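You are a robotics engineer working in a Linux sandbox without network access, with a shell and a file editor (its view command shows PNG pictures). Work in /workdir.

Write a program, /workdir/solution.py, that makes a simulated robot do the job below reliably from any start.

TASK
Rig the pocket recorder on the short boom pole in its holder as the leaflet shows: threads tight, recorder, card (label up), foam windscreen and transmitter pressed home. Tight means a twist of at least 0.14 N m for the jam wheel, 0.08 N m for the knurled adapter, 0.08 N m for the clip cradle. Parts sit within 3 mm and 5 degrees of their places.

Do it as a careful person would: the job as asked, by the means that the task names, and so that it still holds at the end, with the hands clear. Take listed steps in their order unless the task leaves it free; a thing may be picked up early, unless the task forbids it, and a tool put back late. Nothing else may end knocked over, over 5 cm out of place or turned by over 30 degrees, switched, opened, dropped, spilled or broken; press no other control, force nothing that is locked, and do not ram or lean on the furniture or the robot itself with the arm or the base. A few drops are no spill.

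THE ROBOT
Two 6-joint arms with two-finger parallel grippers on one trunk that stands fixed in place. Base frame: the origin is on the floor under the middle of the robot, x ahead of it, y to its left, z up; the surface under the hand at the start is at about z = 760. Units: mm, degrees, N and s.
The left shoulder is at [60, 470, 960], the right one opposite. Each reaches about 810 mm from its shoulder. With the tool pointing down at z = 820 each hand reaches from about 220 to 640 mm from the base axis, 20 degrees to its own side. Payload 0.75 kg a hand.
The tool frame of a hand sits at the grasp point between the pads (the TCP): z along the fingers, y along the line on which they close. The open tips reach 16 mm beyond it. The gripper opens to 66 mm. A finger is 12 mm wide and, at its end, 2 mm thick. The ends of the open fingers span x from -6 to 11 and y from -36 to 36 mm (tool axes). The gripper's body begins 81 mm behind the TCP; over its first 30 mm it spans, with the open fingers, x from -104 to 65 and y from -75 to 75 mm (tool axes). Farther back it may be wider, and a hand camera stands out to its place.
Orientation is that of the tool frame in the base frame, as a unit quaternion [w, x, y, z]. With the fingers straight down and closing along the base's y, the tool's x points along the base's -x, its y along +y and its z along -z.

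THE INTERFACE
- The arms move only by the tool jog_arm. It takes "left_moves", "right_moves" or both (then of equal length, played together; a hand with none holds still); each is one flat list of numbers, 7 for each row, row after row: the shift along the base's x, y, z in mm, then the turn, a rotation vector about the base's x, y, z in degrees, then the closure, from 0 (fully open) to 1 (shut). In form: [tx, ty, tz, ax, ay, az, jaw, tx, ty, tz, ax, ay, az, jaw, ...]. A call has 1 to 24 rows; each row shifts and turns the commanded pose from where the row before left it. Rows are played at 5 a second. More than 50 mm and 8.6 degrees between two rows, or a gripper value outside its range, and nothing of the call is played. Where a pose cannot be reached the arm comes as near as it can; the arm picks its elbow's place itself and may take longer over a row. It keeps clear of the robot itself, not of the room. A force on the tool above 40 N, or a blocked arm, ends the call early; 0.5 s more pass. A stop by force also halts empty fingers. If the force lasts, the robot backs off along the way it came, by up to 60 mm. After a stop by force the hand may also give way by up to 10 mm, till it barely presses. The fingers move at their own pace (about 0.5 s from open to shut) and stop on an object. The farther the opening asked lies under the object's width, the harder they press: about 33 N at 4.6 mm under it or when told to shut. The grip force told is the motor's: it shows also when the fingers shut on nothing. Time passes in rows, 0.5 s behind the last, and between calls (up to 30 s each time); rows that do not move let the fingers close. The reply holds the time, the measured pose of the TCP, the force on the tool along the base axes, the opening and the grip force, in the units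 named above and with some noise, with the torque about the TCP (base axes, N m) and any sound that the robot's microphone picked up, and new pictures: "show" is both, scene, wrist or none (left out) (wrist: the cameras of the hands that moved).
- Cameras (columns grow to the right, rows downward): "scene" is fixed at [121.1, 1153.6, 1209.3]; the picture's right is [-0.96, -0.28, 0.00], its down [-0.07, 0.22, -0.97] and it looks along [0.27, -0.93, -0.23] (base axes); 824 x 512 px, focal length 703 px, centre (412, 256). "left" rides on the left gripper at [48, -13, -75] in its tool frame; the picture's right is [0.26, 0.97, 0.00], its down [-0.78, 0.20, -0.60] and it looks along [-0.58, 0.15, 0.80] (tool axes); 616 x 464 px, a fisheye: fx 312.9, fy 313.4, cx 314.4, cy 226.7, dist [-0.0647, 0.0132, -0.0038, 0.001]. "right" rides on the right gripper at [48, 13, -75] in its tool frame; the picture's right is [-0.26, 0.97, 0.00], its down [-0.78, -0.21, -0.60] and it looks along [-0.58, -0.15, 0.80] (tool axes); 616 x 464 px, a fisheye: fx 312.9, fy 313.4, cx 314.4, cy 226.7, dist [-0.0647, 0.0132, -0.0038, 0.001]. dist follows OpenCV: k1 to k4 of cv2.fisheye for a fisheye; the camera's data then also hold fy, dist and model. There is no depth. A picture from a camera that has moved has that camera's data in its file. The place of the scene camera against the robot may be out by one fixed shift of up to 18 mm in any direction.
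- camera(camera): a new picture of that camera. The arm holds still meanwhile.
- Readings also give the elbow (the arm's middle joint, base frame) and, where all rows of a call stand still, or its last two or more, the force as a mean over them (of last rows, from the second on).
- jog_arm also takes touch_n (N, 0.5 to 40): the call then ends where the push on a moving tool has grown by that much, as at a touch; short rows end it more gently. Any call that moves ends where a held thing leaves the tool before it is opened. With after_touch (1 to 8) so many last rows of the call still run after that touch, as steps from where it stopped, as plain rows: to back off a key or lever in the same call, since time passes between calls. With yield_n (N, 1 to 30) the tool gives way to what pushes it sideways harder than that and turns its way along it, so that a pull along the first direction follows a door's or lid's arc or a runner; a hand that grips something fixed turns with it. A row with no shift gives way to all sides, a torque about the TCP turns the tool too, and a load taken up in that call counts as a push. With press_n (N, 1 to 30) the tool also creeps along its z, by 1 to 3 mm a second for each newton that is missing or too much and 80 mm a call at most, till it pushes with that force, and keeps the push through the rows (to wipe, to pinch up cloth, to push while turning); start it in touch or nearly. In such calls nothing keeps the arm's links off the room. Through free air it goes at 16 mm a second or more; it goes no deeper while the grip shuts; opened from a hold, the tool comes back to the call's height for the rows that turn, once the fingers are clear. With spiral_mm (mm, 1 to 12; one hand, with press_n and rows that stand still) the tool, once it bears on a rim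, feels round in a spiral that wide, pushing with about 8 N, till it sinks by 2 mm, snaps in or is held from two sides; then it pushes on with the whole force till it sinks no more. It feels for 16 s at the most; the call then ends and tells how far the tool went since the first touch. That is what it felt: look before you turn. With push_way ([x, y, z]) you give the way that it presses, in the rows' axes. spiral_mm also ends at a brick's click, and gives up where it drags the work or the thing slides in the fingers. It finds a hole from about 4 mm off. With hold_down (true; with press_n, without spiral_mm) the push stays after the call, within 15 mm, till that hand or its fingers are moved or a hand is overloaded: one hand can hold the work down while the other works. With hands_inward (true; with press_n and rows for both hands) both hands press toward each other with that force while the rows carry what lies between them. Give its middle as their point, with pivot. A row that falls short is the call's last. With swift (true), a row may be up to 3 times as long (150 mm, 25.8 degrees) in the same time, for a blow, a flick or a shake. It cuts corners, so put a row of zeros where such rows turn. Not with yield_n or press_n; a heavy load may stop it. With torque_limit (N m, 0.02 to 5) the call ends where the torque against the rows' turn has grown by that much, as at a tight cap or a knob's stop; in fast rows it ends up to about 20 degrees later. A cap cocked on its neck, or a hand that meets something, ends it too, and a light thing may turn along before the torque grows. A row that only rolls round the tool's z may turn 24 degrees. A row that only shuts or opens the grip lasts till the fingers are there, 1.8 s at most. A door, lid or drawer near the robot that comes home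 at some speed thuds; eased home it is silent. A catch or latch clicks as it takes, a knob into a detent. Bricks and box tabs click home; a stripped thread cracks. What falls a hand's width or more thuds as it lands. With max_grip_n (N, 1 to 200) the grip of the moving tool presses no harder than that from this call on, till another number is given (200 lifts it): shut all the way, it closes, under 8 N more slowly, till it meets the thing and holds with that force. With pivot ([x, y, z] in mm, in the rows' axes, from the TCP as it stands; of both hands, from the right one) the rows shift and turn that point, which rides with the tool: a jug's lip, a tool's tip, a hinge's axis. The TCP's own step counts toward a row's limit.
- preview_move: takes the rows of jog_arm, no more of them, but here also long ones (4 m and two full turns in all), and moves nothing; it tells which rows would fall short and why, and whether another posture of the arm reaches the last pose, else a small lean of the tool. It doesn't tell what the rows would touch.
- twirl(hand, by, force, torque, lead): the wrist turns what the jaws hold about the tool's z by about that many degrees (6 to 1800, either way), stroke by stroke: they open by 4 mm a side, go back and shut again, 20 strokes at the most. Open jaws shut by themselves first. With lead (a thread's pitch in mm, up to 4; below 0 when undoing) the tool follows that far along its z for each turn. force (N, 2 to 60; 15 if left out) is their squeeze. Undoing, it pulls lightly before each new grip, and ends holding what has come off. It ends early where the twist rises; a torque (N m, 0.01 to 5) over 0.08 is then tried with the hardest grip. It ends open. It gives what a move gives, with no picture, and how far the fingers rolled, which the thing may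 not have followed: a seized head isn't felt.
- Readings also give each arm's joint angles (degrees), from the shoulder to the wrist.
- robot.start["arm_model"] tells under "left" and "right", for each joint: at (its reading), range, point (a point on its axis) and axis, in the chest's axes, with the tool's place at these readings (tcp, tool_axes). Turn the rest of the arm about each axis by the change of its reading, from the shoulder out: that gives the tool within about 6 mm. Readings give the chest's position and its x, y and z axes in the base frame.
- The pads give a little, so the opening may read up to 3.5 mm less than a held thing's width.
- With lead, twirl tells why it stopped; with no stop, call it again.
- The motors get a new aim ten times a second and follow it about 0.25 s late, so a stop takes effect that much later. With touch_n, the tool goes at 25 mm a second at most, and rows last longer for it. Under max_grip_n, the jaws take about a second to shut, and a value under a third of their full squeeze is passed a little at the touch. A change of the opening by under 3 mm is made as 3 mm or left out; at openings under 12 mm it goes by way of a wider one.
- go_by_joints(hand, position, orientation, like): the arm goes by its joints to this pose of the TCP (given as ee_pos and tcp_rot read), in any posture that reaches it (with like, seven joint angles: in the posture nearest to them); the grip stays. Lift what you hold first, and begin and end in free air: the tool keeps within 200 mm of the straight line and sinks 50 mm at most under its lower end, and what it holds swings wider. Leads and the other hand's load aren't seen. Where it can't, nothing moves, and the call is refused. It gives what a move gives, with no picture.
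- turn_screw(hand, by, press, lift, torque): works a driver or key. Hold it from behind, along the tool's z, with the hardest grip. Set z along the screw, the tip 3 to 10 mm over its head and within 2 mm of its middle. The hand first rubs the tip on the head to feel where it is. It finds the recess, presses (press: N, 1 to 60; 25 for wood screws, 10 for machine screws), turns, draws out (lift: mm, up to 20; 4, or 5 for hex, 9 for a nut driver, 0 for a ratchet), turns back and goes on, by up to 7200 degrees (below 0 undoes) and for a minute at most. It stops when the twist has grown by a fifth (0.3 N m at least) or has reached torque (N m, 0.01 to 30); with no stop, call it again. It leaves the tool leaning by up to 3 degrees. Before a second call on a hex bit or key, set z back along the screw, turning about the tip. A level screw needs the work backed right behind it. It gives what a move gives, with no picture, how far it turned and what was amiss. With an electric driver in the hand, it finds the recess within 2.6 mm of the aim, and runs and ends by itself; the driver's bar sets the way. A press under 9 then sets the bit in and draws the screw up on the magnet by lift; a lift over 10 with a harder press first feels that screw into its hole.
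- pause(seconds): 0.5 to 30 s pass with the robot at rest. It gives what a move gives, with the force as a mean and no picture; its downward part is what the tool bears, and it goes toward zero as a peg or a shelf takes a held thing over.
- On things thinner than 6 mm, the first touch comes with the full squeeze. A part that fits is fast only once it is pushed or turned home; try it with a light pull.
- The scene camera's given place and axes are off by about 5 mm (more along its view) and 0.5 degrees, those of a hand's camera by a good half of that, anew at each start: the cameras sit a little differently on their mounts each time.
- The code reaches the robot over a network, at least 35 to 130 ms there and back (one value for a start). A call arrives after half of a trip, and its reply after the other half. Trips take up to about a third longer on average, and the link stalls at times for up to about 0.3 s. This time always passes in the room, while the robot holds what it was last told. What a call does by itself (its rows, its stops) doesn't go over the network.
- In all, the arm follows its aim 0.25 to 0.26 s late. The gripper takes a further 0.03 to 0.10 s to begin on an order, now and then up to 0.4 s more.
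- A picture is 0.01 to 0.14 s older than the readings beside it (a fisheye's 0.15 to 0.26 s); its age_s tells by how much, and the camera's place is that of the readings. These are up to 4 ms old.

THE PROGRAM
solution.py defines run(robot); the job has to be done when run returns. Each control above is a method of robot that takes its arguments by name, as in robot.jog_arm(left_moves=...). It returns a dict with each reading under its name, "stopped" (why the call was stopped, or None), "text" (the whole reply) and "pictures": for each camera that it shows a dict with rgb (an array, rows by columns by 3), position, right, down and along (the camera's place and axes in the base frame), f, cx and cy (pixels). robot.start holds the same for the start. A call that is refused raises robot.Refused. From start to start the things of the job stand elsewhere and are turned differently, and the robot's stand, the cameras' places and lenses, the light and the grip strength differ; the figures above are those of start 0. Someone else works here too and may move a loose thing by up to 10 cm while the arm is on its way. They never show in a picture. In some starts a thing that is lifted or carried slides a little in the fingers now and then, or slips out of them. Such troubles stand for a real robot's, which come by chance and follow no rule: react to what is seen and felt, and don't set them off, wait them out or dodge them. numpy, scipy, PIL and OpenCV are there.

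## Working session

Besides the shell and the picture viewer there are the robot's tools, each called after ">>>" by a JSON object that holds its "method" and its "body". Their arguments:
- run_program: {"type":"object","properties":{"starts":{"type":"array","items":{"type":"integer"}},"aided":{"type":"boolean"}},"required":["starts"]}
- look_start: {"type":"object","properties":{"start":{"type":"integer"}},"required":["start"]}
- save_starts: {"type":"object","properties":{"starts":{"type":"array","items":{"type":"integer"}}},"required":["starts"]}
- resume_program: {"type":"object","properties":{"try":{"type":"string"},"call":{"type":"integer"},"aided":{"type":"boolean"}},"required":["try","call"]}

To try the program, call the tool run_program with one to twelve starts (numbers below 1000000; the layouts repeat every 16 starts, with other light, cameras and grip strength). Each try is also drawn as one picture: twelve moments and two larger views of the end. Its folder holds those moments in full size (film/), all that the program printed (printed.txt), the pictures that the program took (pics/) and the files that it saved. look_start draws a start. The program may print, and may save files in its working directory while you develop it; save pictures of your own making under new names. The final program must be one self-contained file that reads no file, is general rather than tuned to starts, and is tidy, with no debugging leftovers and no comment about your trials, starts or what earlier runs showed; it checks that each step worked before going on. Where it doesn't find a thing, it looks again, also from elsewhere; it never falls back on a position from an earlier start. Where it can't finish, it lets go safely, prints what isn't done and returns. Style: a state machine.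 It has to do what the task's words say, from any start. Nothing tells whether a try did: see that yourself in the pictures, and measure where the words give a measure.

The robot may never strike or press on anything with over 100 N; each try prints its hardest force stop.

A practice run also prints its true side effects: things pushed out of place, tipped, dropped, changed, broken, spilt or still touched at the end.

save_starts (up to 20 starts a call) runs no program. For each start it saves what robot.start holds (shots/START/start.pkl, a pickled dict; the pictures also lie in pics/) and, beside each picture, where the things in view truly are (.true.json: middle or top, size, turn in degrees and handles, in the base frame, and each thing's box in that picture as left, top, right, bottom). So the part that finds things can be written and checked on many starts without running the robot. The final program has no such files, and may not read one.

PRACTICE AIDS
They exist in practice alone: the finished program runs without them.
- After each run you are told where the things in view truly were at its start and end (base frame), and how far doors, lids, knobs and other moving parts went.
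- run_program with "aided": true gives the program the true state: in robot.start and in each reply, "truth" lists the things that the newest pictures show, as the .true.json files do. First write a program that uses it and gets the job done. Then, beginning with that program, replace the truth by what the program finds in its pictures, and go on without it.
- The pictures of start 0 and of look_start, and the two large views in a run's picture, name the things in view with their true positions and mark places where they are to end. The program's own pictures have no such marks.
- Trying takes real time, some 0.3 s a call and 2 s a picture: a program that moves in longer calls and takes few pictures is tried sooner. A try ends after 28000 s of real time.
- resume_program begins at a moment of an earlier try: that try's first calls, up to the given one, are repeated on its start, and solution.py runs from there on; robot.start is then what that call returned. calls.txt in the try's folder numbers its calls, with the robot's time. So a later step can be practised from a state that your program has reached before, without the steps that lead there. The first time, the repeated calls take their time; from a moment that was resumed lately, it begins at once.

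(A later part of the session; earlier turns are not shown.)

```bash
cd /workdir/src; cat 60_*.py 70_*.py
```

```text
# ----------------------------------------------------------------------------------------------------------------------
# Moving about over the board, and looking at it
# ----------------------------------------------------------------------------------------------------------------------
SIGHT = unit([-0.25, 0.0, 0.97])


def tool_turns(azimuth, lean, spin):
    """Tool orientations that point down, leaned toward an azimuth; without spin the camera is on the near side."""
    return about(2, azimuth) @ about(1, 180.0 - np.asarray(lean, float)) @ about(2, spin)


def spaced(waypoints, kinematics, step):
    """Postures along straight joint moves, no more than `step` mm apart at the tool."""
    path = []
    for first, second in zip(waypoints, waypoints[1:]):
        probe = kinematics.forward(first + np.linspace(0, 1, 9)[:, None] * (second - first))
        moves = small_steps(probe[:-1], probe[1:])
        length = 8 * max(norm(moves[:, :3]).max(), 5.6 * norm(moves[:, 3:]).max(), 0.45 * np.abs(second - first).max())
        count = int(length / step) + 1
        path += list(first + np.arange(1, count + 1)[:, None] / count * (second - first))


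class Bench:
    """The board with what is known to lie on it, and the two hands. One hand works while the other is parked."""

    def __init__(self, robot):
        self.board = find_board(robot.start)
        self.hands = {side: Hand(robot, side, self.board) for side in ("right", "left")}
        self.parts, self.holds = {}, {}
        self.fixtures = boxes_at(np.eye(4), [((-150, 150), (-450, 450), (0, 40)), ((20, 150), (-80, 420), (0, 105))])
        self.random = np.random.default_rng(0)
        self.out = {"right", "left"}

    def boxes(self, *without):
        boxes = surroundings(self.board) + self.fixtures
        for name, frame in self.parts.items():
            if name not in without:
                boxes = boxes + boxes_at(frame, BOUNDS[name])
        return boxes

    def balls(self, hand, jaw=None):
        balls = hand_balls(max(hand.gap, jaw or 0.0))
        return np.vstack([balls, load_balls(hand.load, hand.seat)]) if hand.load else balls

    def route(self, hand, goal, jaw=None):
        """Waypoints to a posture: straight if there is room, else the shortest detour overhead that is found."""
        calibration, balls, boxes = hand.calibration, self.balls(hand, jaw), self.boxes()
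        ends = calibration.modelled(np.array([hand.q, goal]), calibration.terms)
        tight = room_for(ends, balls, boxes)

        def spare(waypoints):
            frames = calibration.modelled(spaced(waypoints, hand.kinematics, 12.0), calibration.terms)
            away = norm(frames[:, None, :3, 3] - ends[:, :3, 3])
            return (room_for(frames, balls, boxes) - np.minimum(28.0, (0.8 * tight - 1.0 + 0.2 * away).min(axis=1))).min()

        def lifted(index, height):
            shift = height * np.r_[self.random.normal((-0.3, 0.0), 0.35), 1.0]
            q = calibration.joints(shifted(ends[index], shift))
            return np.clip(q, *(hand.kinematics.limits + (5.0, -5.0)).T)

        options = [[hand.q, goal]]
        for height in np.repeat((25.0, 50.0, 80.0, 120.0, 170.0), 4):
            first, second = lifted(0, height), lifted(1, height)
            options += [[hand.q, first, goal], [hand.q, second, goal], [hand.q, first, second, goal]]
        best = (-1e3, None)
        for waypoints in options:
            if len(waypoints) > 2 and (np.ptp(np.array(waypoints)[:, 3::2], axis=0)
                                       > np.abs(goal - hand.q)[3::2] + 90.0).any():
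                continue
            if len(waypoints) == 2 or hand.kinematics.slack(np.array(waypoints[1:-1])).min() > -5.0:
                best = max(best, (spare(waypoints), waypoints), key=lambda option: option[0])
                if best[0] >= 0.0:
                    break
        if best[0] < -8.0:
            raise Trouble("no free way")
        return best[1]

    def travel(self, hand, goal, jaw=None):
        """Go to a posture through free air, with the other hand out of the way."""
        for side in self.out - {hand.side}:
            self.park(self.hands[side])
        self.out = {hand.side}
        self.go(hand, goal, jaw)

    def go(self, hand, goal, jaw=None):
        path = spaced(self.route(hand, goal, jaw), hand.kinematics, 40.0)
        before = np.vstack([hand.q, path])[-2]
        if not hand.follow(np.vstack([path[:-1], before + np.array([[0.6], [0.9], [1.0]]) * (goal - before)]), jaw):
            raise Trouble("the %s arm was stopped: %s" % (hand.side, hand.stopped))

    def park(self, hand):
        outward = 1.0 if hand.side == "left" else -1.0
        self.go(hand, hand.kinematics.backward(pose((330.0, 560.0 * outward, 1030.0), tool_turns(0.0, 0.0, 0.0))))

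    def viewpoint(self, hand, target, distance, elevation=60.0, unlike=(), toward=None, without=()):
        """A posture that shows a point between the fingers, seen from about that elevation or along `toward`."""
        count = 1500
        turns = tool_turns(self.random.uniform(-180, 180, count), 85.0 * np.sqrt(self.random.uniform(0, 1, count)),
                           self.random.uniform(-180, 180, count))
        sights = turns @ SIGHT
        eyes = target - distance * sights
        frames = pose(eyes - turns @ hand.calibration.mount[:3, 3], turns)
        q = hand.calibration.joints(frames)
        if toward is None:
            cost = np.abs(np.degrees(np.arcsin(-sights[:, 2])) - elevation)
        else:
            cost = np.degrees(np.arccos(np.clip(sights @ unit(toward), -1.0, 1.0)))
        cost = cost + 0.08 * np.abs(q - hand.q).max(axis=1) + 0.04 * np.abs(q[:, 3::2]).max(axis=1)
        for eye in unlike:
            cost += np.maximum(0.0, 40.0 - np.degrees(np.arccos(np.clip(sights @ unit(target - eye), -1.0, 1.0))))
        good = np.flatnonzero((hand.kinematics.slack(q) > 4.0) & (q[:, 4] > 20.0))
        good = good[room_for(frames[good], self.balls(hand), self.boxes()) > 22.0]
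        if not len(good):
            return None, 1e3
        lines = target - sights[good, None] * np.linspace(15.0, distance, 20)[:, None]
        cost[good] += 60.0 * (clearance(lines, 0.0, self.boxes(*without)) < 2.0)
        best = good[np.argmin(cost[good])]
        return q[best], cost[best]

    def view(self, target, distance, hand=None, cells=0, **wishes):
        """A picture of a point, by the given hand or else by the one that is better placed."""
        choices = []
        for other in [hand] if hand else self.hands.values():
            q, cost = self.viewpoint(other, np.asarray(target, float), distance, **wishes)
            choices.append((cost + 15.0 * (other.side not in self.out), other, q))
        _, hand, q = min(choices, key=lambda choice: choice[0])
        if q is None:
            raise Trouble("no place to look from")
        self.travel(hand, q)
        return hand.look(cells)

    def anchor(self, hand):
        """Tie an arm to the board with a picture of the board's corner on its side."""
        end = 1.0 if hand.side == "left" else -1.0
        for x, y, distance in ((-60, 340, 270), (-90, 360, 240), (0, 330, 300), (-100, 300, 270), (40, 360, 250)):
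            picture = self.view((x, y * end, 0.0), distance, hand, cells=4, elevation=80.0)
            if picture.located:
                hand.find_fingers(picture)
                return picture
        raise Trouble("the board's grid was not recognised")

    def survey(self):
        """Pictures of the whole board from both hands."""
        pictures = []
        for side, end in (("left", 1.0), ("right", -1.0)):
            hand = self.hands[side]
            if not hand.calibration.sightings:
                pictures.append(self.anchor(hand))
            middle = np.clip(-self.board[1], -100.0, 100.0)
            for x, share in ((30, 0.0), (-50, 0.25), (0, 0.5), (-50, 0.75), (10, 1.0)):
                y = 370.0 * end + share * (middle - 370.0 * end)
                pictures.append(self.view((x, y, 0.0), 260.0, hand, elevation=68.0,
                                          unlike=[picture.frame[:3, 3] for picture in pictures[-1:]]))
                if pictures[-1].located and len(hand.calibration.seats) < 4:
                    hand.find_fingers(pictures[-1])
        return [picture for picture in pictures if picture.located]

    def covers(self, *without):
        return [(SHAPES[name], frame) for name, frame in self.parts.items() if name not in without]

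    def take_stock(self):
        """Find the holder, the parts and the wooden blocks."""
        pictures = self.survey()
        holder = find_holder(pictures)
        note('holder', holder.frame[:3, 3], round(holder.quality, 2), len(pictures))
        if holder.quality < 0.2:
            raise Trouble("the pole's holder was not found")
        self.parts = {"holder": holder.frame, "stud": flat(*holder.frame[:2, 3], 0.0, 0.0)}
        for name in ("wheel", "transmitter", "cradle", "recorder", "foam", "adapter", "card"):
            fit = search(name, pictures, self.covers())
            note('stock', name, fit and (fit.frame[:3, 3], round(fit.merit, 2)))
            if fit and fit.merit > 0.3:
                self.parts[name] = fit.frame
        self.fixtures = find_blocks(pictures, self.covers())

    def views(self, target, distance, count=2, earlier=(), **wishes):
        """Pictures of a point from different sides."""
        pictures = list(earlier)
        for _ in range(count):
            pictures.append(self.view(target, distance, unlike=[picture.frame[:3, 3] for picture in pictures], **wishes))
        return pictures

    def find(self, name):
        """Look for a loose part: where it was last, then round that place, then all over the board."""
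        def found(pictures, near=None, radius=1e3):
            fit = search(name, pictures, self.covers(name), near, radius)
            note('find', name, radius, fit and (fit.frame[:3, 3], round(yaw_of(fit.frame)), round(tilt_of(fit.frame)), round(fit.merit, 2)))
            if fit and fit.merit > 0.3:
                self.parts[name] = squared_up(name, fit.frame)
            return fit and fit.merit > 0.3

        for _ in range(3):
            if name in self.parts:
                spot = apply(self.parts[name], middle_of(name))
                pictures = self.views(spot, 175.0, without=(name,))
                if found(pictures, spot, 35.0):
                    return self.find_front(name)
                if found(self.views(spot, 290.0, 3, pictures, elevation=70.0, without=(name,)), spot, 200.0):
                    continue
                del self.parts[name]
            found(self.survey())
        raise Trouble("the %s was not found" % name)

    def find_front(self, name):
        """The outlines of foam and card do not tell where the mouth and the label are: look at one side for them."""
        if name not in FRONTS:
            return
        spot, facing = FRONTS[name]
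        for _ in range(4):
            frame = self.parts[name]
            picture = self.view(apply(frame, spot), 150.0, toward=-frame[:3, :3] @ facing - 0.8 * EZ, without=(name,))
            fit = Fit([picture], SHAPES[name][:1], frame, lying_spread(frame, 1.5, 3.0), covers=self.covers(name))
            if shows_front(name, picture, fit.frame):
                return
            self.parts[name] = swung(frame, apply(frame, middle_of(name)), 180.0 * frame[:3, :3] @ np.cross(facing, EX))
        raise Trouble("the front of the %s was not seen" % name)
# ----------------------------------------------------------------------------------------------------------------------
# Taking parts, and setting them down where another grip is needed
# ----------------------------------------------------------------------------------------------------------------------
PAD, TIP = 4.0, 15.5
SQUEEZES = {"foam": 15.0}


def pinches(point, turns, bite):
    """Tool frames with the pads at a point and the finger tips `bite` mm beyond it."""
    pad = np.stack(np.broadcast_arrays(PAD, 0.0, TIP - np.asarray(bite, float)), axis=-1)
    return pose(point - (turns @ pad[..., None])[..., 0], turns)


def ring_grips(turns, low, high):
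    """Grips round an upright cylinder between two heights, with the finger tips just over the lower one."""
    upright, sideways = np.abs(turns[..., 2, 2]), np.abs(turns[..., 2, 0])
    height = np.minimum(high - 2.0, low + 1.2 + 5.0 * upright + 5.0 * sideways)
    bite = np.maximum((height - low - 1.2 - 5.0 * sideways) / upright, 1.5)
    return pinches(np.multiply.outer(height, EZ), turns, bite)


def grips(name):
    """The ways to hold a part, as tool frames in the part's axes, and how much each is worse than the best."""
    def family(azimuths, leans):
        azimuth, lean, spin = corners(azimuths, leans, (0.0, 180.0)).T
        return tool_turns(azimuth, lean, spin), np.abs(lean)

    if name == "wheel":
        turns, lean = family(np.arange(0, 360, 15), np.arange(0, 50, 8))
        return ring_grips(turns, 0.0, WHEEL_HEIGHT), lean / 45.0
    if name == "adapter":
        turns, lean = map(np.concatenate, zip(family(np.arange(0, 360, 30), (0, 10, 20, 30, 40)),
                                              family((-90, 90), np.r_[44:60:3, 60:140:10])))
        return pinches(9.0 * EZ, turns, 6.0), np.maximum(lean / 60.0, (lean - 45.0) / 8.0)
    if name == "cradle":
        turns, lean = family((90, -90), np.arange(0, 62, 4))
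        return pinches((0.0, -24.0, 28.0), turns, 5.0), lean / 45.0
    if name == "recorder":
        turns, lean = family((90, -90), np.arange(0, 56, 4))
        return pinches((0.0, 8.0, 16.0), turns, 8.0), lean / 45.0
    if name == "card":
        turns, lean = family((0, 180), np.arange(0, 50, 4))
        return pinches((0.0, 0.0, 28.0), turns, 3.0), lean / 40.0
    turns, lean = family((-90, 90), np.arange(36, 140, 4))
    if name == "foam":
        return pinches((0.0, 0.0, 27.0), turns, 7.0), np.abs(lean - 75.0) / 60.0
    return pinches((0.0, 0.0, 36.0), turns, 3.0), np.abs(lean - 70.0) / 60.0


def jaw_for(name):
    return min(OPEN, WIDTHS[name] + 16.0)


class Handler(Bench):
    def ease(self, hand, tools, jaw, boxes):
        """How comfortably a hand passes through rows of tool frames (... x steps x 4 x 4): -inf if it cannot."""
        q = hand.calibration.joints(tools)
        slack = hand.kinematics.slack(q).min(axis=-1)
        good = (slack > 3.0) & (np.abs(np.diff(q, axis=-2)).max(axis=(-1, -2)) < 60.0)
        ease = np.full(slack.shape, -np.inf)
        if good.any():
            balls = hand_balls(jaw)
            balls[:, 3] += np.clip((TIP - balls[:, 2] - 10.0) / 12.0, 0.0, 6.0)
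            room = room_for(tools[good], balls, boxes[1:]).min(axis=-1) - 1.5
            floor = room_for(tools[good], balls, boxes[:1]).min(axis=-1)
            ease[good] = np.where((room > 0.0) & (floor > 0.0), np.minimum(slack[good] / 12.0, 1.5)
                                  + np.minimum(room / 6.0, 1.0) + np.minimum(q[good][..., 4].min(axis=-1) / 40.0, 0.7), -np.inf)
        return ease

    def ease_of_taking(self, hand, name, frames, tools):
        """The same for taking a part from places (or leaving it there) by each of several grips."""
        at = frames[..., None, :, :] @ tools
        steps = np.stack([at @ pose((0.0, 0.0, -50.0)), at, shifted(at, (0.0, 0.0, 35.0))], axis=-3)
        ease = self.ease(hand, steps, jaw_for(name), self.boxes(name))
        return np.where(np.abs(at[..., 2, 1]) < 0.1, ease - (1.0 + at[..., 2, 2]), -np.inf)

    def free_places(self, name, count):
        """Frames in which a part could rest on the open board."""
        reach = norm(solid_points(name) - middle_of(name)).max()
        places = self.random.uniform(-1.0, 1.0, (3000, 2)) * (BOARD_HALF - 0.7 * reach - 10.0)
        room = clearance(np.c_[places, np.full(len(places), 6.0)][:, None], 0.0, self.boxes(name)[1:])
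        places = places[room > reach + 14.0][:count]
        ups = [up for up in UPS[name][:1 + (name == "adapter")]]
        return np.array([resting(name, ups[index % len(ups)], place, self.random.uniform(-180.0, 180.0))
                         for index, place in enumerate(places)])

    def plan(self, name, ways, without=()):
        """How to get a part along one of several ways (frames x steps): (hand, grip, way, None) if one grip will do,
        else (hand, grip, None, place) to set it down first."""
        tools, cost = grips(name)
        boxes = self.boxes(name, *without)
        at_goal, taking, best = {}, {}, (-np.inf, None)
        for side, hand in self.hands.items():
            at_goal[side] = self.ease(hand, ways[None] @ tools[:, None, None], WIDTHS[name] + 8.0, boxes) - cost[:, None]
            taking[side] = self.ease_of_taking(hand, name, self.parts[name], tools)
            total = at_goal[side] + taking[side][:, None]
            grip, way = np.unravel_index(total.argmax(), total.shape)
            if total[grip, way] > best[0]:
                best = (total[grip, way], (hand, tools[grip], ways[way], None))
        if best[0] > 3.5:
            return best[1]
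        places = self.free_places(name, 260)
        onward, central = np.full(len(places), -np.inf), np.zeros(len(places))
        for side, hand in self.hands.items():
            useful = np.argsort(-at_goal[side].max(axis=1))[:min(60, np.isfinite(at_goal[side].max(axis=1)).sum())]
            if len(useful):
                ease = self.ease_of_taking(hand, name, places, tools[useful]) + at_goal[side].max(axis=1)[useful]
                onward = np.maximum(onward, ease.max(axis=1))
        if np.isfinite(onward).any():
            central = -0.01 * norm(places[:, :3, 3] - places[onward.argmax(), :3, 3])
        for side, hand in self.hands.items():
            useful = np.argsort(-taking[side])[:min(60, np.isfinite(taking[side]).sum())]
            if len(useful):
                ease = self.ease_of_taking(hand, name, places, tools[useful]) + taking[side][useful]
                total = np.where(np.isfinite(onward), onward - 1.8, central - 20.0)[:, None] + 0.25 * (ease - 6.0)
                place, grip = np.unravel_index(total.argmax(), total.shape)
                if total[place, grip] > best[0]:
                    best = (total[place, grip], (hand, tools[useful[grip]], None, places[place]))
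        if best[1] is None:
            raise Trouble("no grip reaches the " + name)
        return best[1]

    def refit(self, name, pictures, shift=3.0, yaw=6.0):
        """Correct the place of a lying part from new pictures. False if it is not there."""
        guess = self.parts[name]
        fit = Fit(pictures, SHAPES[name], guess, lying_spread(guess, shift, yaw), (14, 10, 7, 5, 3, 2, 2), self.covers(name))
        note('refit', name, step_to(guess, fit.frame), round(fit.quality, 2), round(fit.seen, 2))
        if fit.quality < 0.35 or fit.seen < 0.3:
            return False
        self.parts[name] = squared_up(name, fit.frame)
        return True

    def inspect(self, hand):
        """Look how the load sits in the fingers; a large change is believed only if it fits clearly better."""
        picture = hand.look()
        pieces, guess = held_pieces(hand.load, hand.gap), picture.tool @ hand.seat
        fit = Fit([picture], pieces, guess, loose_in_world(hand.seat, (1.0, 0.4, 1.0), (0.7, 2.0, 0.7)), (5, 3, 2, 2))
        wide = max((Fit([picture], pieces, picture.tool @ shifted(hand.seat, shift),
                        loose_in_world(hand.seat, (3.0, 0.6, 3.0), (1.5, 6.0, 1.5)), (16, 10, 7, 5, 3, 2, 2))
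                    for shift in 4.0 * np.array([0 * EX, EX, -EX, EZ, -EZ])), key=lambda fit: fit.quality)
        note('   tight/wide', round(fit.quality, 2), round(wide.quality, 2), step_to(fit.frame, wide.frame))
        if wide.quality > fit.quality + 0.07:
            fit = wide
        note('inspect', hand.load, step_to(hand.seat, inverse(picture.tool) @ fit.frame), round(fit.quality, 2), round(fit.seen, 2), np.sqrt(np.diag(fit.spread)), hand.gap)
        if fit.quality > 0.25:
            hand.seat = inverse(picture.tool) @ fit.frame
        return picture

    def take(self, hand, name, grip):
        """Close the fingers on a part where a last picture shows it."""
        self.travel(hand, hand.calibration.joints(self.parts[name] @ grip @ pose((0.0, 0.0, -50.0))), OPEN)
        if not self.refit(name, [hand.look()]):
            raise Trouble("the %s is no longer where it was" % name)
        goal, pad = self.parts[name] @ grip, np.array([PAD, 0.0, TIP - 5.0])
        near = goal @ pose((0.0, 0.0, -22.0))
        hand.slide(near, jaw=jaw_for(name))
        hand.settle(near, pad, goal[:3, 1], across=3.0, along=1.2)
        hand.slide(goal, 5.0)
        hand.settle(goal, pad, EZ, across=1.6, along=1.0)
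        note('take', name, hand.miss(goal, pad), hand.force)
        if norm(hand.miss(goal, pad)[:3]) > 5.0:
            raise Trouble("the fingers did not get round the " + name)
        hand.grip(0.0, SQUEEZES.get(name, 200.0))
        if not hand.holds(name):
            raise Trouble("the fingers missed the " + name)
        hand.load, hand.seat = name, inverse(hand.tool) @ self.parts.pop(name)
        hand.seat[1, 3] = inverse(grip)[1, 3]
        self.holds[name] = hand, grip

    def release(self, hand, back=45.0):
        name = hand.load
        hand.relax()
        self.parts[name], hand.load = squared_up(name, hand.tool @ hand.seat), None
        hand.grip(min(OPEN, hand.gap + 12.0))
        self.withdraw(hand, back)

    def withdraw(self, hand, back=45.0):
        """Draw the open fingers back along themselves, or as near to that as the wrist allows."""
        tool = hand.tool
        paths = [hand.line(shifted(tool, length * unit(rise * EZ - tool[:3, 2])))
                 for length in (back, 0.6 * back) for rise in (0.0, 0.6, 2.0)]
        slacks = np.array([hand.kinematics.slack(path).min() for path in paths])
        hand.follow(paths[np.argmax(np.minimum(slacks, 0.0))])

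    def set_down(self, hand, place):
        self.travel(hand, hand.calibration.joints(shifted(place, (0.0, 0.0, 25.0)) @ inverse(hand.seat)))
        self.inspect(hand)
        hand.slide(shifted(place, (0.0, 0.0, -0.8)) @ inverse(hand.seat), 4.0, free=False)
        self.release(hand)

    def fetch(self, name, ways, without=()):
        """Get a part into a hand that can take it along one of the ways. Gives that hand and way."""
        for _ in range(5):
            self.find(name)
            hand, grip, way, place = self.plan(name, ways, without)
            note('plan', name, hand.side, 'grip', grip[:3, 2], grip[:3, 0], 'relay' if way is None else 'direct', None if place is None else (place[:3, 3], round(yaw_of(place)), round(tilt_of(place))))
            self.take(hand, name, grip)
            hand.slide(shifted(hand.tool, (0.0, 0.0, 35.0)), 7.0)
            self.inspect(hand)
            if way is not None:
                return hand, way
            self.set_down(hand, place)
        raise Trouble("found no good grip on the " + name)

    def let_go(self):
        """After trouble: set down what is held, and bring the open hand up into free air."""
        for side in list(self.out):
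            hand = self.hands[side]
            try:
                if hand.load:
                    self.put_away(hand)
            except Trouble:
                pass
            if hand.load:
                self.parts[hand.load], hand.load = hand.part, None
            hand.relax()
            hand.grip(min(OPEN, hand.gap + 12.0))
            self.withdraw(hand)
            hand.grip(OPEN)

    def put_away(self, hand):
        name = hand.load
        places = self.free_places(name, 400)
        ease = self.ease_of_taking(hand, name, places, inverse(hand.seat)[None])[:, 0]
        self.set_down(hand, places[np.argmax(ease - 0.004 * norm(places[:, :3, 3] - hand.part[:3, 3]))])
```

```bash
cd /workdir/src; cat 80_*.py 85_*.py 90_*.py
```

```text
# ----------------------------------------------------------------------------------------------------------------------
# The threads
# ----------------------------------------------------------------------------------------------------------------------
class Thread:
    """Heights of a part's lower face: on the screw's end, where the thread begins, and when it is tight."""

    def __init__(self, rim, home, turns, pitch):
        self.rim, self.home, self.pitch = rim, home, pitch
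        self.entry = home + turns * pitch


ADAPTER_HOME = STUD_SHOULDER + WHEEL_HEIGHT
THREADS = {"wheel": Thread(STUD_TOP, STUD_SHOULDER, 4, 1.59),
           "adapter": Thread(STUD_TOP, ADAPTER_HOME, 3, 1.59),
           "cradle": Thread(ADAPTER_HOME + ADAPTER_HEIGHT + 0.3, ADAPTER_HOME + ADAPTER_BODY, 4, 1.27)}
TWISTS = {"wheel": 0.25, "adapter": 0.12}
CRADLE_YAW, FIRST_TURN, STROKE_STEP = 180.0, 60.0, 7.5
CRANK_SPOT = np.array([35.0, -33.0, CRADLE_FLOOR + 6.0])
CRANK_FORCE = 12.0


class Screwer(Handler):
    def __init__(self, robot):
        super().__init__(robot)
        self.to_turn = {}

    def on_stud(self, height, yaw=0.0, offset=(0.0, 0.0)):
        return flat(*(self.parts["stud"][:2, 3] + offset), height, yaw)

    def fit_near(self, pictures, pieces, frame, spread):
        """A fit from the expected place; if that is poor, the best of fits from other places and turns."""
        fit = Fit(pictures, pieces, frame, spread, (14, 10, 7, 5, 3, 2, 2))
        if fit.quality < 0.45:
            guesses = [shifted(frame, shift) for shift in corners(np.arange(-24, 25, 8), np.arange(-24, 25, 8), (0,))]
            guesses += [frame @ flat(0.0, 0.0, 0.0, yaw) for yaw in range(15, 360, 15)]
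            other = max((Fit(pictures, pieces, guess, spread, (14, 10, 7, 5, 3, 2, 2)) for guess in guesses),
                        key=lambda other: other.quality)
            if other.quality > fit.quality + 0.1:
                return other
        return fit

    def move_stud(self, place):
        shift = np.r_[place[:2], 0.0] - self.on_stud(0.0)[:3, 3]
        for name in ("holder", "stud", *self.to_turn):
            self.parts[name] = shifted(self.parts[name], shift)

    def measure_stud(self, below):
        """Find the stud's axis from close by, with the parts that are tight on it."""
        pieces = SHAPES["stud"][1::2] if "adapter" in below else SHAPES["stud"]
        for name in below:
            pieces = pieces + moved(SHAPES[name], pose(THREADS[name].home * EZ))
        pictures = []
        for _ in range(3):
            pictures = self.views(self.on_stud(98.0)[:3, 3], 140.0, 2, pictures, elevation=35.0, without=("stud", *below))
            fit = self.fit_near(pictures, pieces, self.on_stud(0.0), loose((3.0, 3.0, 0.5), (0.1, 0.1, 0.5)))
            note('stud', fit.frame[:3, 3], round(fit.quality, 2))
            if fit.quality > 0.3:
                return self.move_stud(fit.frame[:3, 3])
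        raise Trouble("the stud was not seen")

    def start_thread(self, name):
        """Set a part on the screw's end and turn it till a light pull shows that it has caught."""
        thread = THREADS[name]
        below = list(THREADS)[:list(THREADS).index(name)]
        self.measure_stud(below)
        steps = ((thread.rim + 25.0, 0.0), (thread.rim, 0.0), (thread.entry, FIRST_TURN / 2), (thread.entry, FIRST_TURN))
        yaws = [CRADLE_YAW] if name == "cradle" else np.arange(0.0, 360.0, 15.0)
        hand, way = self.fetch(name, np.array([[self.on_stud(z, yaw - turned) for z, turned in steps] for yaw in yaws]))

        def at(height, turned=0.0, offset=(0.0, 0.0)):
            return self.on_stud(height, yaw_of(way[0]) - turned, offset) @ inverse(hand.seat)

        first = max(thread.entry, thread.rim - 2.5)
        self.travel(hand, hand.calibration.joints(at(thread.rim + 18.0)))
        for attempt in range(6):
            offset = self.random.normal(0.0, 0.3 * attempt, 2)
            self.inspect(hand)
            hand.slide(at(thread.rim + 6.0), 4.0)
            hand.settle(at(thread.rim + 3.5, 0.0, offset), hand.seat[:3, 3], across=0.5, along=1.5)
            sh(hand, 'over')
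            for circles in ((), (2.4,), (2.4, 3.6)):
                hand.plunge(at(first - 1.5, 0.0, offset), hand.seat[:3, 3], -EZ, circles)
                self.inspect(hand)
                sh(hand, 'plunged')
                if hand.part[2, 3] < (first + 1.0 if circles else thread.rim - 2.5):
                    break
            offset = hand.part[:2, 3] - self.parts["stud"][:2, 3]
            if hand.part[2, 3] < thread.rim + 0.3:
                for _ in range(4 * (first > thread.entry)):
                    hand.push(at(thread.entry, 0.0, offset), hand.seat[:3, 3], -EZ, 1.0, lead=3.0)
                    sh(hand, 'sunk')
                    if hand.part[2, 3] < thread.entry + 1.0:
                        break
                low = max(thread.entry, hand.part[2, 3] - 2.0) - 1.5
                hand.follow(hand.joints(np.array([at(low, turned, offset) for turned in np.linspace(0, FIRST_TURN, 11)])),
                            free=False)
                sh(hand, 'turned')
                low = hand.part[2, 3]
                hand.plunge(shifted(hand.tool, 7.0 * EZ), hand.seat[:3, 3], EZ)
                self.inspect(hand)
                sh(hand, 'pulled')
                if hand.part[2, 3] < min(low + 3.0, thread.entry + 3.5):
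                    self.move_stud(self.on_stud(0.0, 0.0, 0.5 * offset)[:3, 3])
                    self.to_turn[name] = 360.0 * (thread.entry - thread.home) / thread.pitch - FIRST_TURN
                    self.release(hand)
                    self.parts[name] = self.on_stud(thread.entry, yaw_of(self.parts[name]))
                    return
            hand.slide(shifted(hand.tool, (thread.rim + 10.0 - hand.part[2, 3]) * EZ), 4.0)
            hand.slide(at(thread.rim + 12.0))
        raise Trouble("the %s did not catch its thread" % name)

    def measure_height(self, name):
        """Look at a part on the stud from the side, and tell how far it stands over its seat."""
        frame, pictures = self.parts[name], []
        for _ in range(2):
            pictures = self.views(apply(frame, middle_of(name)), 150.0, 2, pictures, elevation=35.0,
                                  without=("stud", *THREADS))
            fit = self.fit_near(pictures, SHAPES[name], frame, loose(3.0, (0.3, 0.3, 8.0)))
            note('height', name, fit.frame[:3, 3], round(yaw_of(fit.frame), 1), round(fit.quality, 2))
            if fit.quality > 0.3:
                self.move_stud(fit.frame[:3, 3])
                self.parts[name] = flat(*fit.frame[:3, 3], yaw_of(fit.frame))
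                return fit.frame[2, 3] - THREADS[name].home
        raise Trouble("the %s was not seen on the stud" % name)

    def sweep(self, name):
        """The hand and the tool frames of the best clockwise stroke round a part that is down on the stud."""
        azimuths = -STROKE_STEP * np.arange(48 + 20)
        boxes, best = self.boxes(name, "stud"), (-np.inf, None, None)
        centre = self.on_stud(THREADS[name].home)
        for hand in self.hands.values():
            for lean, spin, _ in corners(np.arange(0, 56, 5), (0, 180), (0,)):
                turns = tool_turns(azimuths, lean, spin)
                tools = centre @ (pinches(4.6 * EZ, turns, 6.5) if name == "wheel" else ring_grips(turns, 1.5, ADAPTER_BODY))
                ease = self.ease(hand, np.stack([tools[:-1], tools[1:]], axis=1), WIDTHS[name] + 13.0, boxes)
                q = hand.calibration.joints(tools)
                ease[np.abs(np.diff(q, axis=0)).max(axis=1) > 20.0] = -np.inf
                for count in (20, 16, 12, 8, 6):
                    worst = np.lib.stride_tricks.sliding_window_view(ease, count).min(axis=1)
                    for first in np.argsort(-worst)[:6]:
                        score = worst[first] + 0.1 * count - lean / 30.0
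                        entry = np.array([tools[first] @ pose((0.0, 0.0, -40.0)), tools[first]])
                        if score > best[0] and np.isfinite(self.ease(hand, entry[None], OPEN, boxes)[0]):
                            best = (score, hand, tools[first:first + count + 1])
        if best[1] is None:
            raise Trouble("no hand can turn the " + name)
        return best[1:]

    def stroke(self, hand, name, tools, friction):
        """Turn the gripped part along a stroke, in short steps where its seat may be near. True once it is tight."""
        index = firm = 0
        while index < len(tools) - 1:
            part = tools[index + 1:index + (7 if self.to_turn[name] > 150.0 and not firm else 2)]
            if not hand.follow(hand.joints(part), free=False) or not hand.holds(name):
                raise Trouble("the fingers lost the " + name)
            index, self.to_turn[name] = index + len(part), self.to_turn[name] - STROKE_STEP * len(part)
            if hand.twist - friction > TWISTS[name]:
                hand.wait(3)
            firm = firm + 1 if hand.twist - friction > TWISTS[name] else 0
            TW.append(hand.twist - friction)
            if firm == (1 if name == "wheel" else 3):
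                return True
        return False

    def run_down(self, name):
        """Turn wheel or adapter stroke by stroke, till it stands a twist well over the one asked."""
        thread, pad, wide = THREADS[name], np.array([PAD, 0.0, 10.0]), WIDTHS[name] + 13.0
        self.measure_height(name)
        hand, stroke = self.sweep(name)

        def tools():
            rise = thread.pitch * max(0.0, self.to_turn[name]) / 360.0
            return shifted(stroke, rise * (1.0 if name == "wheel" else 0.5) * EZ)

        note('sweep', name, hand.side, len(stroke) - 1, 'lean', round(180 - tilt_of(stroke[0])))
        self.travel(hand, hand.calibration.joints(tools()[0] @ pose((0.0, 0.0, -40.0))), wide)
        hand.look()
        hand.slide(tools()[0], 6.0)
        friction = []
        for part in np.array_split(tools()[1:], 6):
            hand.follow(hand.joints(part))
            friction.append(hand.twist)
        note('friction', np.array2string(np.array(friction), precision=2))
        tight = False
        while not tight:
            if self.to_turn[name] < -720.0:
                self.to_turn[name] = 0.0
                raise Trouble("the %s did not come tight" % name)
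            hand.follow(hand.joints(tools()[-2::-1]))
            hand.settle(tools()[0], pad, across=1.0, along=1.2)
            hand.grip(0.0, 13.0 if name == "wheel" else 200.0)
            tight = self.stroke(hand, name, tools(), np.median(friction))
            note('stroke', CALLS[0], round(self.to_turn[name]), (100 * np.array(TW)).round().astype(int), hand.gap, TW.clear())
            hand.relax()
            hand.grip(wide)
        self.parts[name] = self.on_stud(thread.home)
        self.withdraw(hand)
        if self.measure_height(name) > 1.3:
            raise Trouble("the %s is not down on its seat" % name)

    def crank_grip(self):
        """The hand and its orientation with which the shut finger tips best go round the stud."""
        azimuth, lean, spin = corners(np.arange(-90, 91, 15), np.arange(0, 51, 5), (0, 180)).T
        turns = tool_turns(azimuth, lean, spin)
        spots = [apply(self.on_stud(THREADS["cradle"].entry, yaw), CRANK_SPOT) for yaw in range(0, 360, 30)]
        tools = pinches(np.array(spots + [spots[-1] + 30.0 * EZ]), turns[:, None], 0.0)
        boxes = self.boxes("stud", *THREADS)
        scores = {side: self.ease(hand, tools, 0.0, boxes) - lean / 20.0 - spin / 900.0 for side, hand in self.hands.items()}
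        side = max(scores, key=lambda side: scores[side].max())
        if not np.isfinite(scores[side].max()):
            raise Trouble("no hand can turn the cradle")
        return self.hands[side], turns[scores[side].argmax()]

    def crank(self):
        """Drive the cradle round with the shut finger tips against the outside of a wing, till it stands a firm push."""
        thread, tip = THREADS["cradle"], np.array([PAD, 0.0, TIP - 3.0])
        top = thread.home + self.measure_height("cradle")
        hand, rotation = self.crank_grip()
        note('crank', hand.side, 'lean', round(180 - tilt_of(pose(rotation=rotation))), 'top', top)
        start = yaw = yaw_of(self.parts["cradle"]) + 40.0

        def at(yaw, above=0.0):
            height = max(thread.home, top + thread.pitch * (yaw - start) / 360.0)
            return pinches(apply(self.on_stud(height + above, yaw), CRANK_SPOT), rotation, 0.0)

        self.travel(hand, hand.calibration.joints(at(yaw, 30.0)), 0.0)
        hand.look()
        hand.settle(at(yaw, 18.0), tip, across=1.5)
        hand.slide(at(yaw), 5.0)
        force = 2.0
        while force <= CRANK_FORCE:
            if start - yaw > 2100.0:
                raise Trouble("the cradle did not come tight")
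            yaws = yaw - np.array([0.5, 1.0]) * (12.0 if force == 2.0 else 2.0)
            hand.follow(hand.joints(np.array([at(yaw) for yaw in yaws])), free=False, rest=int(force > 2.0),
                        strain=hand.strain(tip, -force * about(2, yaws)[:, :, 0]))
            here, there = (apply(tool, tip) - self.parts["stud"][:3, 3] for tool in (hand.tool, at(yaw)))
            gone = math.degrees(np.angle(complex(*there[:2]) / complex(*here[:2])))
            if force > 2.0 or gone < 3.0: note('crank', CALLS[0], round(yaw), round(gone, 1), force, here, hand.force)
            yaw, force = yaw - gone, 2.0 if gone > (3.0 if force == 2.0 else 6.0) else force + 2.5
        hand.relax()
        hand.slide(at(yaw + 20.0), 4.0)
        hand.slide(shifted(hand.tool, 30.0 * EZ))
        self.parts["cradle"] = self.on_stud(thread.home, yaw)
        if self.measure_height("cradle") > 1.0:
            raise Trouble("the cradle is not down on its seat")
        self.parts["cradle"][2, 3] = thread.home
# ----------------------------------------------------------------------------------------------------------------------
# The push fits
# ----------------------------------------------------------------------------------------------------------------------
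class Port:
    """Where a part sits on its host, how far it goes in along its -z, and the hardest push that it is given."""

    def __init__(self, host, home, depth, force):
        self.host, self.home, self.depth, self.force = host, home, depth, force


PORTS = {"recorder": Port("cradle", pose((0.0, 8.5, CRADLE_FLOOR)), 19.0, 28.0),
         "card": Port("recorder", pose(SLOT - 24.4 * EX, np.column_stack([EY, EZ, EX])), 24.4, 12.0),
         "foam": Port("recorder", pose((0.0, 55.0, 15.0), np.column_stack([-EX, EZ, EY])), 25.0, 15.0),
         "transmitter": Port("recorder", pose(JACK + 13.8 * EY, np.column_stack([EX, EZ, -EY])), 13.8, 16.0)}


class Rigger(Screwer):
    def home(self, name):
        return self.parts[PORTS[name].host] @ PORTS[name].home

    def aimed(self, hand, out, offset=(0.0, 0.0)):
        """The tool frame that holds the load so far out of its home."""
        return self.home(hand.load) @ pose((*offset, out)) @ inverse(hand.seat)

    def out_by(self, hand):
        return (inverse(self.home(hand.load)) @ hand.part)[2, 3]

    def sight(self, hand):
        """Look at the load and at its port in one picture."""
        picture, name = self.inspect(hand), hand.load
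        if name in PORT_MARKS:
            seen = picture.tool @ inverse(hand.tool)
            fit = Fit([picture], PORT_MARKS[name], seen @ self.parts["recorder"], loose(1.0, 0.05), (7, 5, 3, 2, 2),
                      [(SHAPES[name], picture.tool @ hand.seat)])
            note('sight', step_to(seen @ self.parts["recorder"], fit.frame), round(fit.quality, 2), round(fit.seen, 2))
            if fit.quality > 0.3:
                self.parts["recorder"] = inverse(seen) @ fit.frame

    def enter(self, hand):
        """Bring the load into the mouth of its port, feeling round for it where it meets the rim."""
        depth, way = PORTS[hand.load].depth, -self.home(hand.load)[:3, 2]
        self.travel(hand, hand.calibration.joints(self.aimed(hand, depth + 22.0)))
        self.inspect(hand)
        for attempt in range(6):
            offset = self.random.normal(0.0, 0.25 * attempt, 2)
            hand.slide(self.aimed(hand, depth + 11.0), 4.0)
            self.sight(hand)
            hand.settle(self.aimed(hand, depth + 5.0), hand.seat[:3, 3], way, across=0.5, tries=4)
            self.sight(hand)
            hand.settle(self.aimed(hand, depth + 3.0, offset), hand.seat[:3, 3], way, across=0.4, tries=4)
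            rel(self, hand, 'near')
            for lead, force, circles in ((2, 0, ()),) * 4 + ((1, 1.5, ()), (1, 3, ()), (1, 3, (1.2,)), (1, 4, (1.2, 2.4)),
                                                             (1, 5, ())):
                hand.plunge(self.aimed(hand, self.out_by(hand) - lead, offset), hand.seat[:3, 3], way, circles, force)
                rel(self, hand, 'enter %g %g' % (force, len(circles)))
                if self.out_by(hand) < depth - 3.0:
                    self.inspect(hand)
                    if self.out_by(hand) < depth - 2.5:
                        return
            hand.relax()
            hand.plunge(shifted(hand.tool, -8.0 * way), hand.seat[:3, 3], -way)
        raise Trouble("the %s did not go into its place" % hand.load)

    def press(self, hand):
        """Push the load on, harder where it stands, till it snaps or the hardest push moves it no more."""
        port, way = PORTS[hand.load], -self.home(hand.load)[:3, 2]
        force, out = 1.0, self.out_by(hand)
        for _ in range(45):
            before, out = out, hand.push(self.aimed(hand, 0.0), hand.seat[:3, 3], way, force, float(np.clip(out, 1.0, 3.0)))
            rel(self, hand, 'press %g' % force)
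            if "heard: snap" in hand.text:
                return True
            if before - out < 0.7:
                force += port.force / 10.0
            if force > port.force:
                break
        return False

    def measure_fit(self, name):
        """Look at a part in its port, and tell how far it stands out of its home."""
        frame, pictures = self.parts[name], []
        spot = apply(frame, 28.0 * EZ if name == "card" else middle_of(name))
        covers = [] if name == "recorder" else [(SHAPES["recorder"], self.parts["recorder"])]
        for _ in range(2):
            pictures = self.views(spot, 150.0, 2, pictures, elevation=50.0, without=("cradle", "recorder", name))
            fit = Fit(pictures, SHAPES[name], frame, loose((1.5, 1.5, 3.0), 1.5), (14, 10, 7, 5, 3, 2, 2), covers)
            note('fit', name, step_to(self.home(name), fit.frame), round(fit.quality, 2))
            if fit.quality > 0.25:
                self.parts[name] = fit.frame
                return (inverse(self.home(name)) @ fit.frame)[2, 3]
        raise Trouble("the %s was not seen in its place" % name)

    def insert(self, name):
        """Fetch a part and start it in its port."""
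        port = PORTS[name]
        way = [self.home(name) @ pose(out * EZ) for out in (port.depth + 22.0, port.depth, 0.0)]
        self.enter(self.fetch(name, np.array([way]), (port.host, "cradle"))[0])

    def press_home(self, name):
        """Press a started part home, taking hold of it anew if need be, and see that it is there."""
        hand, grip = self.holds[name]
        if not hand.load:
            self.take(hand, name, grip)
        snapped = self.press(hand)
        self.release(hand)
        out = self.measure_fit(name)
        if out > (2.5 if snapped else 1.0):
            raise Trouble("the %s stands %.1f mm out" % (name, out))
# ----------------------------------------------------------------------------------------------------------------------
# The state machine
# ----------------------------------------------------------------------------------------------------------------------
# State: (what it does, with which part, next state).
STATES = {
    "find the parts": (Rigger.take_stock, (), "start the wheel"),
    "start the wheel": (Rigger.start_thread, ("wheel",), "tighten the wheel"),
    "tighten the wheel": (Rigger.run_down, ("wheel",), "start the adapter"),
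    "start the adapter": (Rigger.start_thread, ("adapter",), "tighten the adapter"),
    "tighten the adapter": (Rigger.run_down, ("adapter",), "start the cradle"),
    "start the cradle": (Rigger.start_thread, ("cradle",), "tighten the cradle"),
    "tighten the cradle": (Rigger.crank, (), "set in the recorder"),
    "set in the recorder": (Rigger.insert, ("recorder",), "press the recorder home"),
    "press the recorder home": (Rigger.press_home, ("recorder",), "set in the card"),
    "set in the card": (Rigger.insert, ("card",), "press the card home"),
    "press the card home": (Rigger.press_home, ("card",), "set on the foam"),
    "set on the foam": (Rigger.insert, ("foam",), "press the foam home"),
    "press the foam home": (Rigger.press_home, ("foam",), "set in the transmitter"),
    "set in the transmitter": (Rigger.insert, ("transmitter",), "press the transmitter home"),
    "press the transmitter home": (Rigger.press_home, ("transmitter",), None),
}
TRIES = 4


def work(rigger, state):
    """Go through the states; a state that fails is tried again. Gives the state that could not be done, if any."""
    failures = dict.fromkeys(STATES, 0)
    while state:
        action, arguments, following = STATES[state]
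        enter_state(rigger, state)
        try:
            action(rigger, *arguments)
            state = following
        except Trouble as trouble:
            print("%s: %s" % (state, trouble))
            note('TROUBLE', CALLS[0], state, trouble)
            rigger.let_go()
            failures[state] += 1
            if failures[state] == TRIES:
                return state
    return None


def run(robot):
    rigger = Rigger(robot)
    stuck = work(rigger, "find the parts")
    for side in list(rigger.out):
        rigger.park(rigger.hands[side])
    print("Not done: " + ", ".join(list(STATES)[list(STATES).index(stuck):]) if stuck else "The recorder is rigged.")
```

```bash
cd /workdir/dev; cat build.py rec.py x.py n.sh ed.py lib.py
```

```text
import glob,sys,base64,zlib
parts=[open(f).read() for f in sorted(glob.glob('/workdir/src/*.py'))]
for f in sys.argv[1:]:
    if ':' in f:
        run,call=f.split(':'); d=glob.glob(f'/workdir/runs/{run}*')[0]
        parts.append('RESUMED_AT=%s\nSTATE=%r'%(call,base64.b64encode(zlib.compress(open(f'{d}/state_{call}.pkl','rb').read())).decode()))
    else: parts.append(open(f).read())
open('/workdir/solution.py','w').write('\n\n\n'.join(p.strip('\n') for p in parts)+'\n')
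import pickle, time, traceback
LOG = []
_out = open('notes.txt', 'w')
np.set_printoptions(linewidth=200, suppress=True, precision=1)


def note(*a):
    print(*a, file=_out, flush=True)


_look = Hand.look


def _logged_look(self, cells=0):
    guess = self.tool @ self.calibration.mount
    p = _look(self, cells)
    LOG.append(dict(side=self.side, rgb=p.rgb, lens=dict(f=p.focal[0], fy=p.focal[1], cx=p.centre[0], cy=p.centre[1], dist=p.dist),
                    frame=p.frame, tool=p.tool, located=p.located, gap=self.gap, gain=self.gain, q=self.q, load=self.load, seat=self.seat,
                    call=CALLS[0], time=self.time))
    note('look', len(LOG) - 1, 'call', CALLS[0], self.side, p.located, small_steps(guess, p.frame))
    return p


Hand.look = _logged_look
CALLS = [0]


class Counted:
    def __init__(self, robot):
        self.robot, self.start, self.Refused = robot, robot.start, robot.Refused

    def __getattr__(self, name):
        def call(**k):
            CALLS[0] += 1
            r = getattr(self.robot, name)(**k)
            self.__dict__['last'] = r
            t = [l for l in r['text'].split('\n') if not (l.startswith(('time', 'left_', 'right_', 'chest', 'stops so')) or 'joints allow' in l)]
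            if name != 'camera' and (t or r.get('stopped')):
                note('   call', CALLS[0], name, r.get('stopped'), t)
            return r
        return call


def dump():
    for e in LOG:
        if not isinstance(e['rgb'], bytes):
            e['rgb'] = cv2.imencode('.png', e['rgb'])[1].tobytes()
    pickle.dump(LOG, open('log.pkl', 'wb'))
    pickle.dump(READS, open('reads.pkl', 'wb'))


_run = run


def experiment(robot):
    ROBOT.append(robot)
    if 'STATE' in globals():
        B = restore(robot, STATE)
        B.__class__ = Rigger
        print('stuck', work(B, B.extra['state']))
        for side in list(B.out): B.park(B.hands[side])
    else:
        _run(robot)


ROBOT, TW = [], []


def enter_state(B, state):
    B.extra = dict(state=state)
    if CALLS[0] and 'truth' in ROBOT[0].start:
        r = ROBOT[0].camera(camera=list(B.out)[0])
        for t in r.get('truth', []):
            if t['name'] in [NAMES[k] for k in NAMES if k in PREVIOUS[0]]: note('   TRUE', t['name'], t['centre'], t['yaw'], t['tilt'])
    PREVIOUS[0] = state
    checkpoint(B, state + ' t=%d' % max(h.time for h in B.hands.values()))


PREVIOUS = ['']


def run(robot):
    try:
        experiment(Counted(robot))
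    except Exception:
        note(traceback.format_exc())
        print(traceback.format_exc()[-600:])
    dump()


def state_of(B):
    return dict(board=B.board, parts=B.parts, fixtures=B.fixtures, out=B.out, to_turn=B.to_turn, holds={k: (h.side, g) for k, (h, g) in B.holds.items()}, extra=getattr(B, 'extra', {}),
                hands={s: {k: v for k, v in h.__dict__.items() if k not in ('robot', 'reply', 'calibration', 'kinematics')}
                       | dict(cal={k: v for k, v in h.calibration.__dict__.items() if k != 'kinematics'}, kin=h.kinematics.__dict__)
                       for s, h in B.hands.items()})


def checkpoint(B, tag=''):
    pickle.dump(state_of(B), open('state_%d.pkl' % CALLS[0], 'wb'))
    note('CHECKPOINT', CALLS[0], tag)


def restore(robot, text):
    import base64, zlib
    s = pickle.loads(zlib.decompress(base64.b64decode(text)))
    B = Bench.__new__(Bench)
    B.board, B.parts, B.fixtures, B.out, B.extra = s['board'], s['parts'], s['fixtures'], s['out'], s['extra']
    B.random, B.hands, B.pictures = np.random.default_rng(1), {}, []
    for side, d in s['hands'].items():
        h = B.hands[side] = Hand.__new__(Hand)
        h.kinematics = Kinematics.__new__(Kinematics)
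        h.kinematics.__dict__.update(d.pop('kin'))
        h.calibration = Calibration.__new__(Calibration)
        h.calibration.__dict__.update(d.pop('cal'), kinematics=h.kinematics)
        h.__dict__.update(d, robot=robot)
    CALLS[0] = RESUMED_AT
    B.to_turn = s.get('to_turn', {'wheel': 1380.0})
    B.holds = {k: (B.hands[side], g) for k, (side, g) in s.get('holds', {}).items()}
    return B


def true_of(robot, B, name):
    for t in robot.camera(camera='scene').get('truth', []):
        if name in t['name']:
            return np.array(t['centre']) - TRUE_BOARD(robot), t['yaw'], t['tilt']


def TRUE_BOARD(robot, keep=[]):
    if not keep:
        for t in robot.start['truth'] + robot.camera(camera='scene')['truth']:
            if t['name'] == 'work board':
                keep.append(np.array([t['centre'][0], t['centre'][1], 771.0]))
    return keep[0]


READS = []
_send = Hand.send


def _logged_send(self, *a, **k):
    r = _send(self, *a, **k)
    READS.append(dict(side=self.side, call=CALLS[0], q=self.q, aim=self.aim, force=self.force, moment=self.moment, gap=self.gap))
    return r


Hand.send = _logged_send
def tr(robot, name, cam='right'):
    r = robot.camera(camera=cam)
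    for t in r['truth']:
        if t['name'] in [NAMES.get(n, n) for n in name.split()]:
            note('   TRUE', t['name'], t['centre'], t['yaw'], t['tilt'])


NAMES = {'wheel': 'jam wheel', 'adapter': 'knurled adapter', 'cradle': 'clip cradle', 'recorder': 'pocket recorder', 'card': 'recorder card',
         'foam': 'foam windscreen', 'transmitter': 'plug-in transmitter', 'pole': 'short boom pole'}


def sh(h, tag):
    note(tag, 'c', CALLS[0], 'part', (h.tool @ h.seat)[:3, 3], 'tilt %.1f' % tilt_of(h.tool @ h.seat), 'yaw %.1f' % yaw_of(h.tool @ h.seat), 'F', h.force, 'spin %.2f' % (h.moment @ h.tool[:3, 2]), 'Mz %.2f' % h.moment[2], 'gap', h.gap)


def rel(B, h, tag):
    note(tag, CALLS[0], step_to(B.home(h.load), h.part), 'F', h.force, h.gap)
#!/bin/bash
grep -v -e '^look.*True' -e tight/ $(ls -d /workdir/runs/${1:-}* | tail -1)/notes.txt | sed 's/np.float64//g;s/None//;s/  */ /g;s/ spin.*gap/ gap/' | cut -c1-${2:-150}
def sub(f,a,b):
    f='/workdir/src/'+f if '/' not in f else f
    import glob
    f=glob.glob(f+'*')[0]
    s=open(f).read(); assert s.count(a)>=1,(f,a); open(f,'w').write(s.replace(a,b))
import glob,pickle,json,os,sys,time
for _f in sorted(glob.glob('/workdir/src/*.py')): exec(compile(open(_f).read(),_f,'exec'))
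from tools import sheet,save,zoom,truth,start
np.set_printoptions(linewidth=200,suppress=True,precision=2)
def told(d): return pose(d['position'],Rotation.from_matrix(np.column_stack([d['right'],d['down'],d['along']])).as_matrix())
def oldlog(run): return pickle.load(open(glob.glob(f'/workdir/runs/{run}*/log.pkl')[0],'rb'))
def pics(name='loc004'):
    out=[]
    for e in pickle.load(open(f'/workdir/dev/{name}.pkl','rb')):
        P=Picture(e['data']); P.frame=e['frame']; P.e=e; out.append(P)
    return out
def plane(P,frame,u0,u1,v0,v1,res,gamma=1.0,tick=10):
    """picture resampled on the xy plane of frame"""
    us=np.arange(u0,u1,res); vs=np.arange(v1,v0,-res); U,V=np.meshgrid(us,vs)
    px=P.pixels(apply(frame,np.stack([U,V,0*U],-1).reshape(-1,3))).reshape(U.shape+(2,)).astype(np.float32)
    im=cv2.remap(P.rgb,px[...,0],px[...,1],cv2.INTER_CUBIC); im=(255*(im/255.)**gamma).astype(np.uint8)
    for u in range(int(math.ceil(u0/tick))*tick,int(u1),tick):
        x=int((u-u0)/res); cv2.line(im,(x,0),(x,8),(255,255,0),1); cv2.putText(im,str(u),(x-10,20),0,0.38,(255,255,0),1,cv2.LINE_AA)
        for v in range(int(math.ceil(v0/tick))*tick,int(v1),tick): im[max(0,int((v1-v)/res)-1):int((v1-v)/res)+1,max(0,x-1):x+1]=(255,0,255)
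    for v in range(int(math.ceil(v0/tick))*tick,int(v1),tick):
        y=int((v1-v)/res); cv2.line(im,(0,y),(8,y),(255,255,0),1); cv2.putText(im,str(v),(10,y+4),0,0.38,(255,255,0),1,cv2.LINE_AA)
    return im
def draw(P,items,z=3,size=None,gamma=0.8,reach=2,covers=()):
    """zoomed overlay of [(pieces,frame)]"""
    Es=[Edges(P,p,f,reach,covers) for p,f in items]; Es=[e for e in Es if e.count]
    px=np.vstack([e.pixels for e in Es]) if Es else np.array([[0,0],[616,464]]); c=(px.min(0)+px.max(0))/2
    size=size or 400; z=min(6,size/(np.ptp(px,axis=0).max()+24)); o=c-size/2/z
    M=np.array([[1/z,0,o[0]],[0,1/z,o[1]]]); im=cv2.warpAffine(P.rgb,M,(size,size),flags=cv2.INTER_CUBIC|cv2.WARP_INVERSE_MAP)
    im=(255*(im/255.)**gamma).astype(np.uint8)
    for e in Es:
        for p,s,of in zip(e.pixels,e.strength,e.offset):
            u=((p-o)*z*4).round().astype(int); cv2.circle(im,tuple(map(int,u)),4,(0,255,255) if s>.25 and abs(of)<1 else (255,0,255),-1,cv2.LINE_AA,2)
    return im
def balance(P):
    g=is_green(P.soft); P.soft=P.soft*(np.array([140,180,148])/np.median(P.soft[g],axis=0)).astype(np.float32)
def rundir(run,st=None): return sorted(glob.glob(f'/workdir/runs/{run:03d}_start{st if st is not None else "*"}'))[0]
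def logpics(run,st=None):
    out=[]
    for e in pickle.load(open(rundir(run,st)+'/log.pkl','rb')):
        P=Picture(dict(rgb=cv2.imdecode(np.frombuffer(e['rgb'],np.uint8),1),**e['lens'])); P.e=e
        P.frame,P.tool,P.located=e['frame'],e['tool'],e['located']; P.soft=P.soft*e['gain']
        P.fingers=P.hidden=paint(P,finger_pieces(e['gap']),P.tool,3); out.append(P)
    return out
NAMES={'wheel':'jam wheel','adapter':'knurled adapter','cradle':'clip cradle','recorder':'pocket recorder','card':'recorder card','foam':'foam windscreen','transmitter':'plug-in transmitter'}
def true_places(st):
    T=truth(st%16); b=np.array(T['work board']['centre'],float); b[2]=771
    return {k:(np.array(T[v]['centre'])-b,T[v]['yaw'],T[v]['tilt']) for k,v in NAMES.items()}
def note(*a): print(*a)
class FakeRobot:
    def __init__(s,st): s.start=start(st)
def true_frames(st):
    T=true_places(st); out={}
    out['holder']=flat(75.3,.2,0,0); out['stud']=flat(75.3,.2,0,0)
    def put(n,up,yaw_dir,axis):
        F=resting(n,up,T[n][0][:2],0.0); d=F[:3,axis]; out[n]=squared_up(n,resting(n,up,T[n][0][:2],yaw_dir-math.degrees(math.atan2(d[1],d[0]))))
    put('wheel',EZ,0,0); put('adapter',EY,T['adapter'][1]-90,2); put('cradle',TAIL_DOWN if T['cradle'][2]>10 else EZ,T['cradle'][1]+90,1)
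    put('recorder',EZ,T['recorder'][1]+90,1); put('card',EZ,180,1); put('foam',EY,0,2); put('transmitter',EY,180,2)
    return out
def fake(st,cls=None):
    B=(cls or Handler)(FakeRobot(st)); T=truth(st); b=np.array(T['work board']['centre'],float); b[2]=771; B.board=b
    for h in B.hands.values(): h.calibration.terms[:3]=b
    B.parts=true_frames(st); B.fixtures=boxes_at(np.eye(4),[((-112,-100),(266,298),(0,16)),((-83,-67),(-300,-260),(0,14))])
    return B
```

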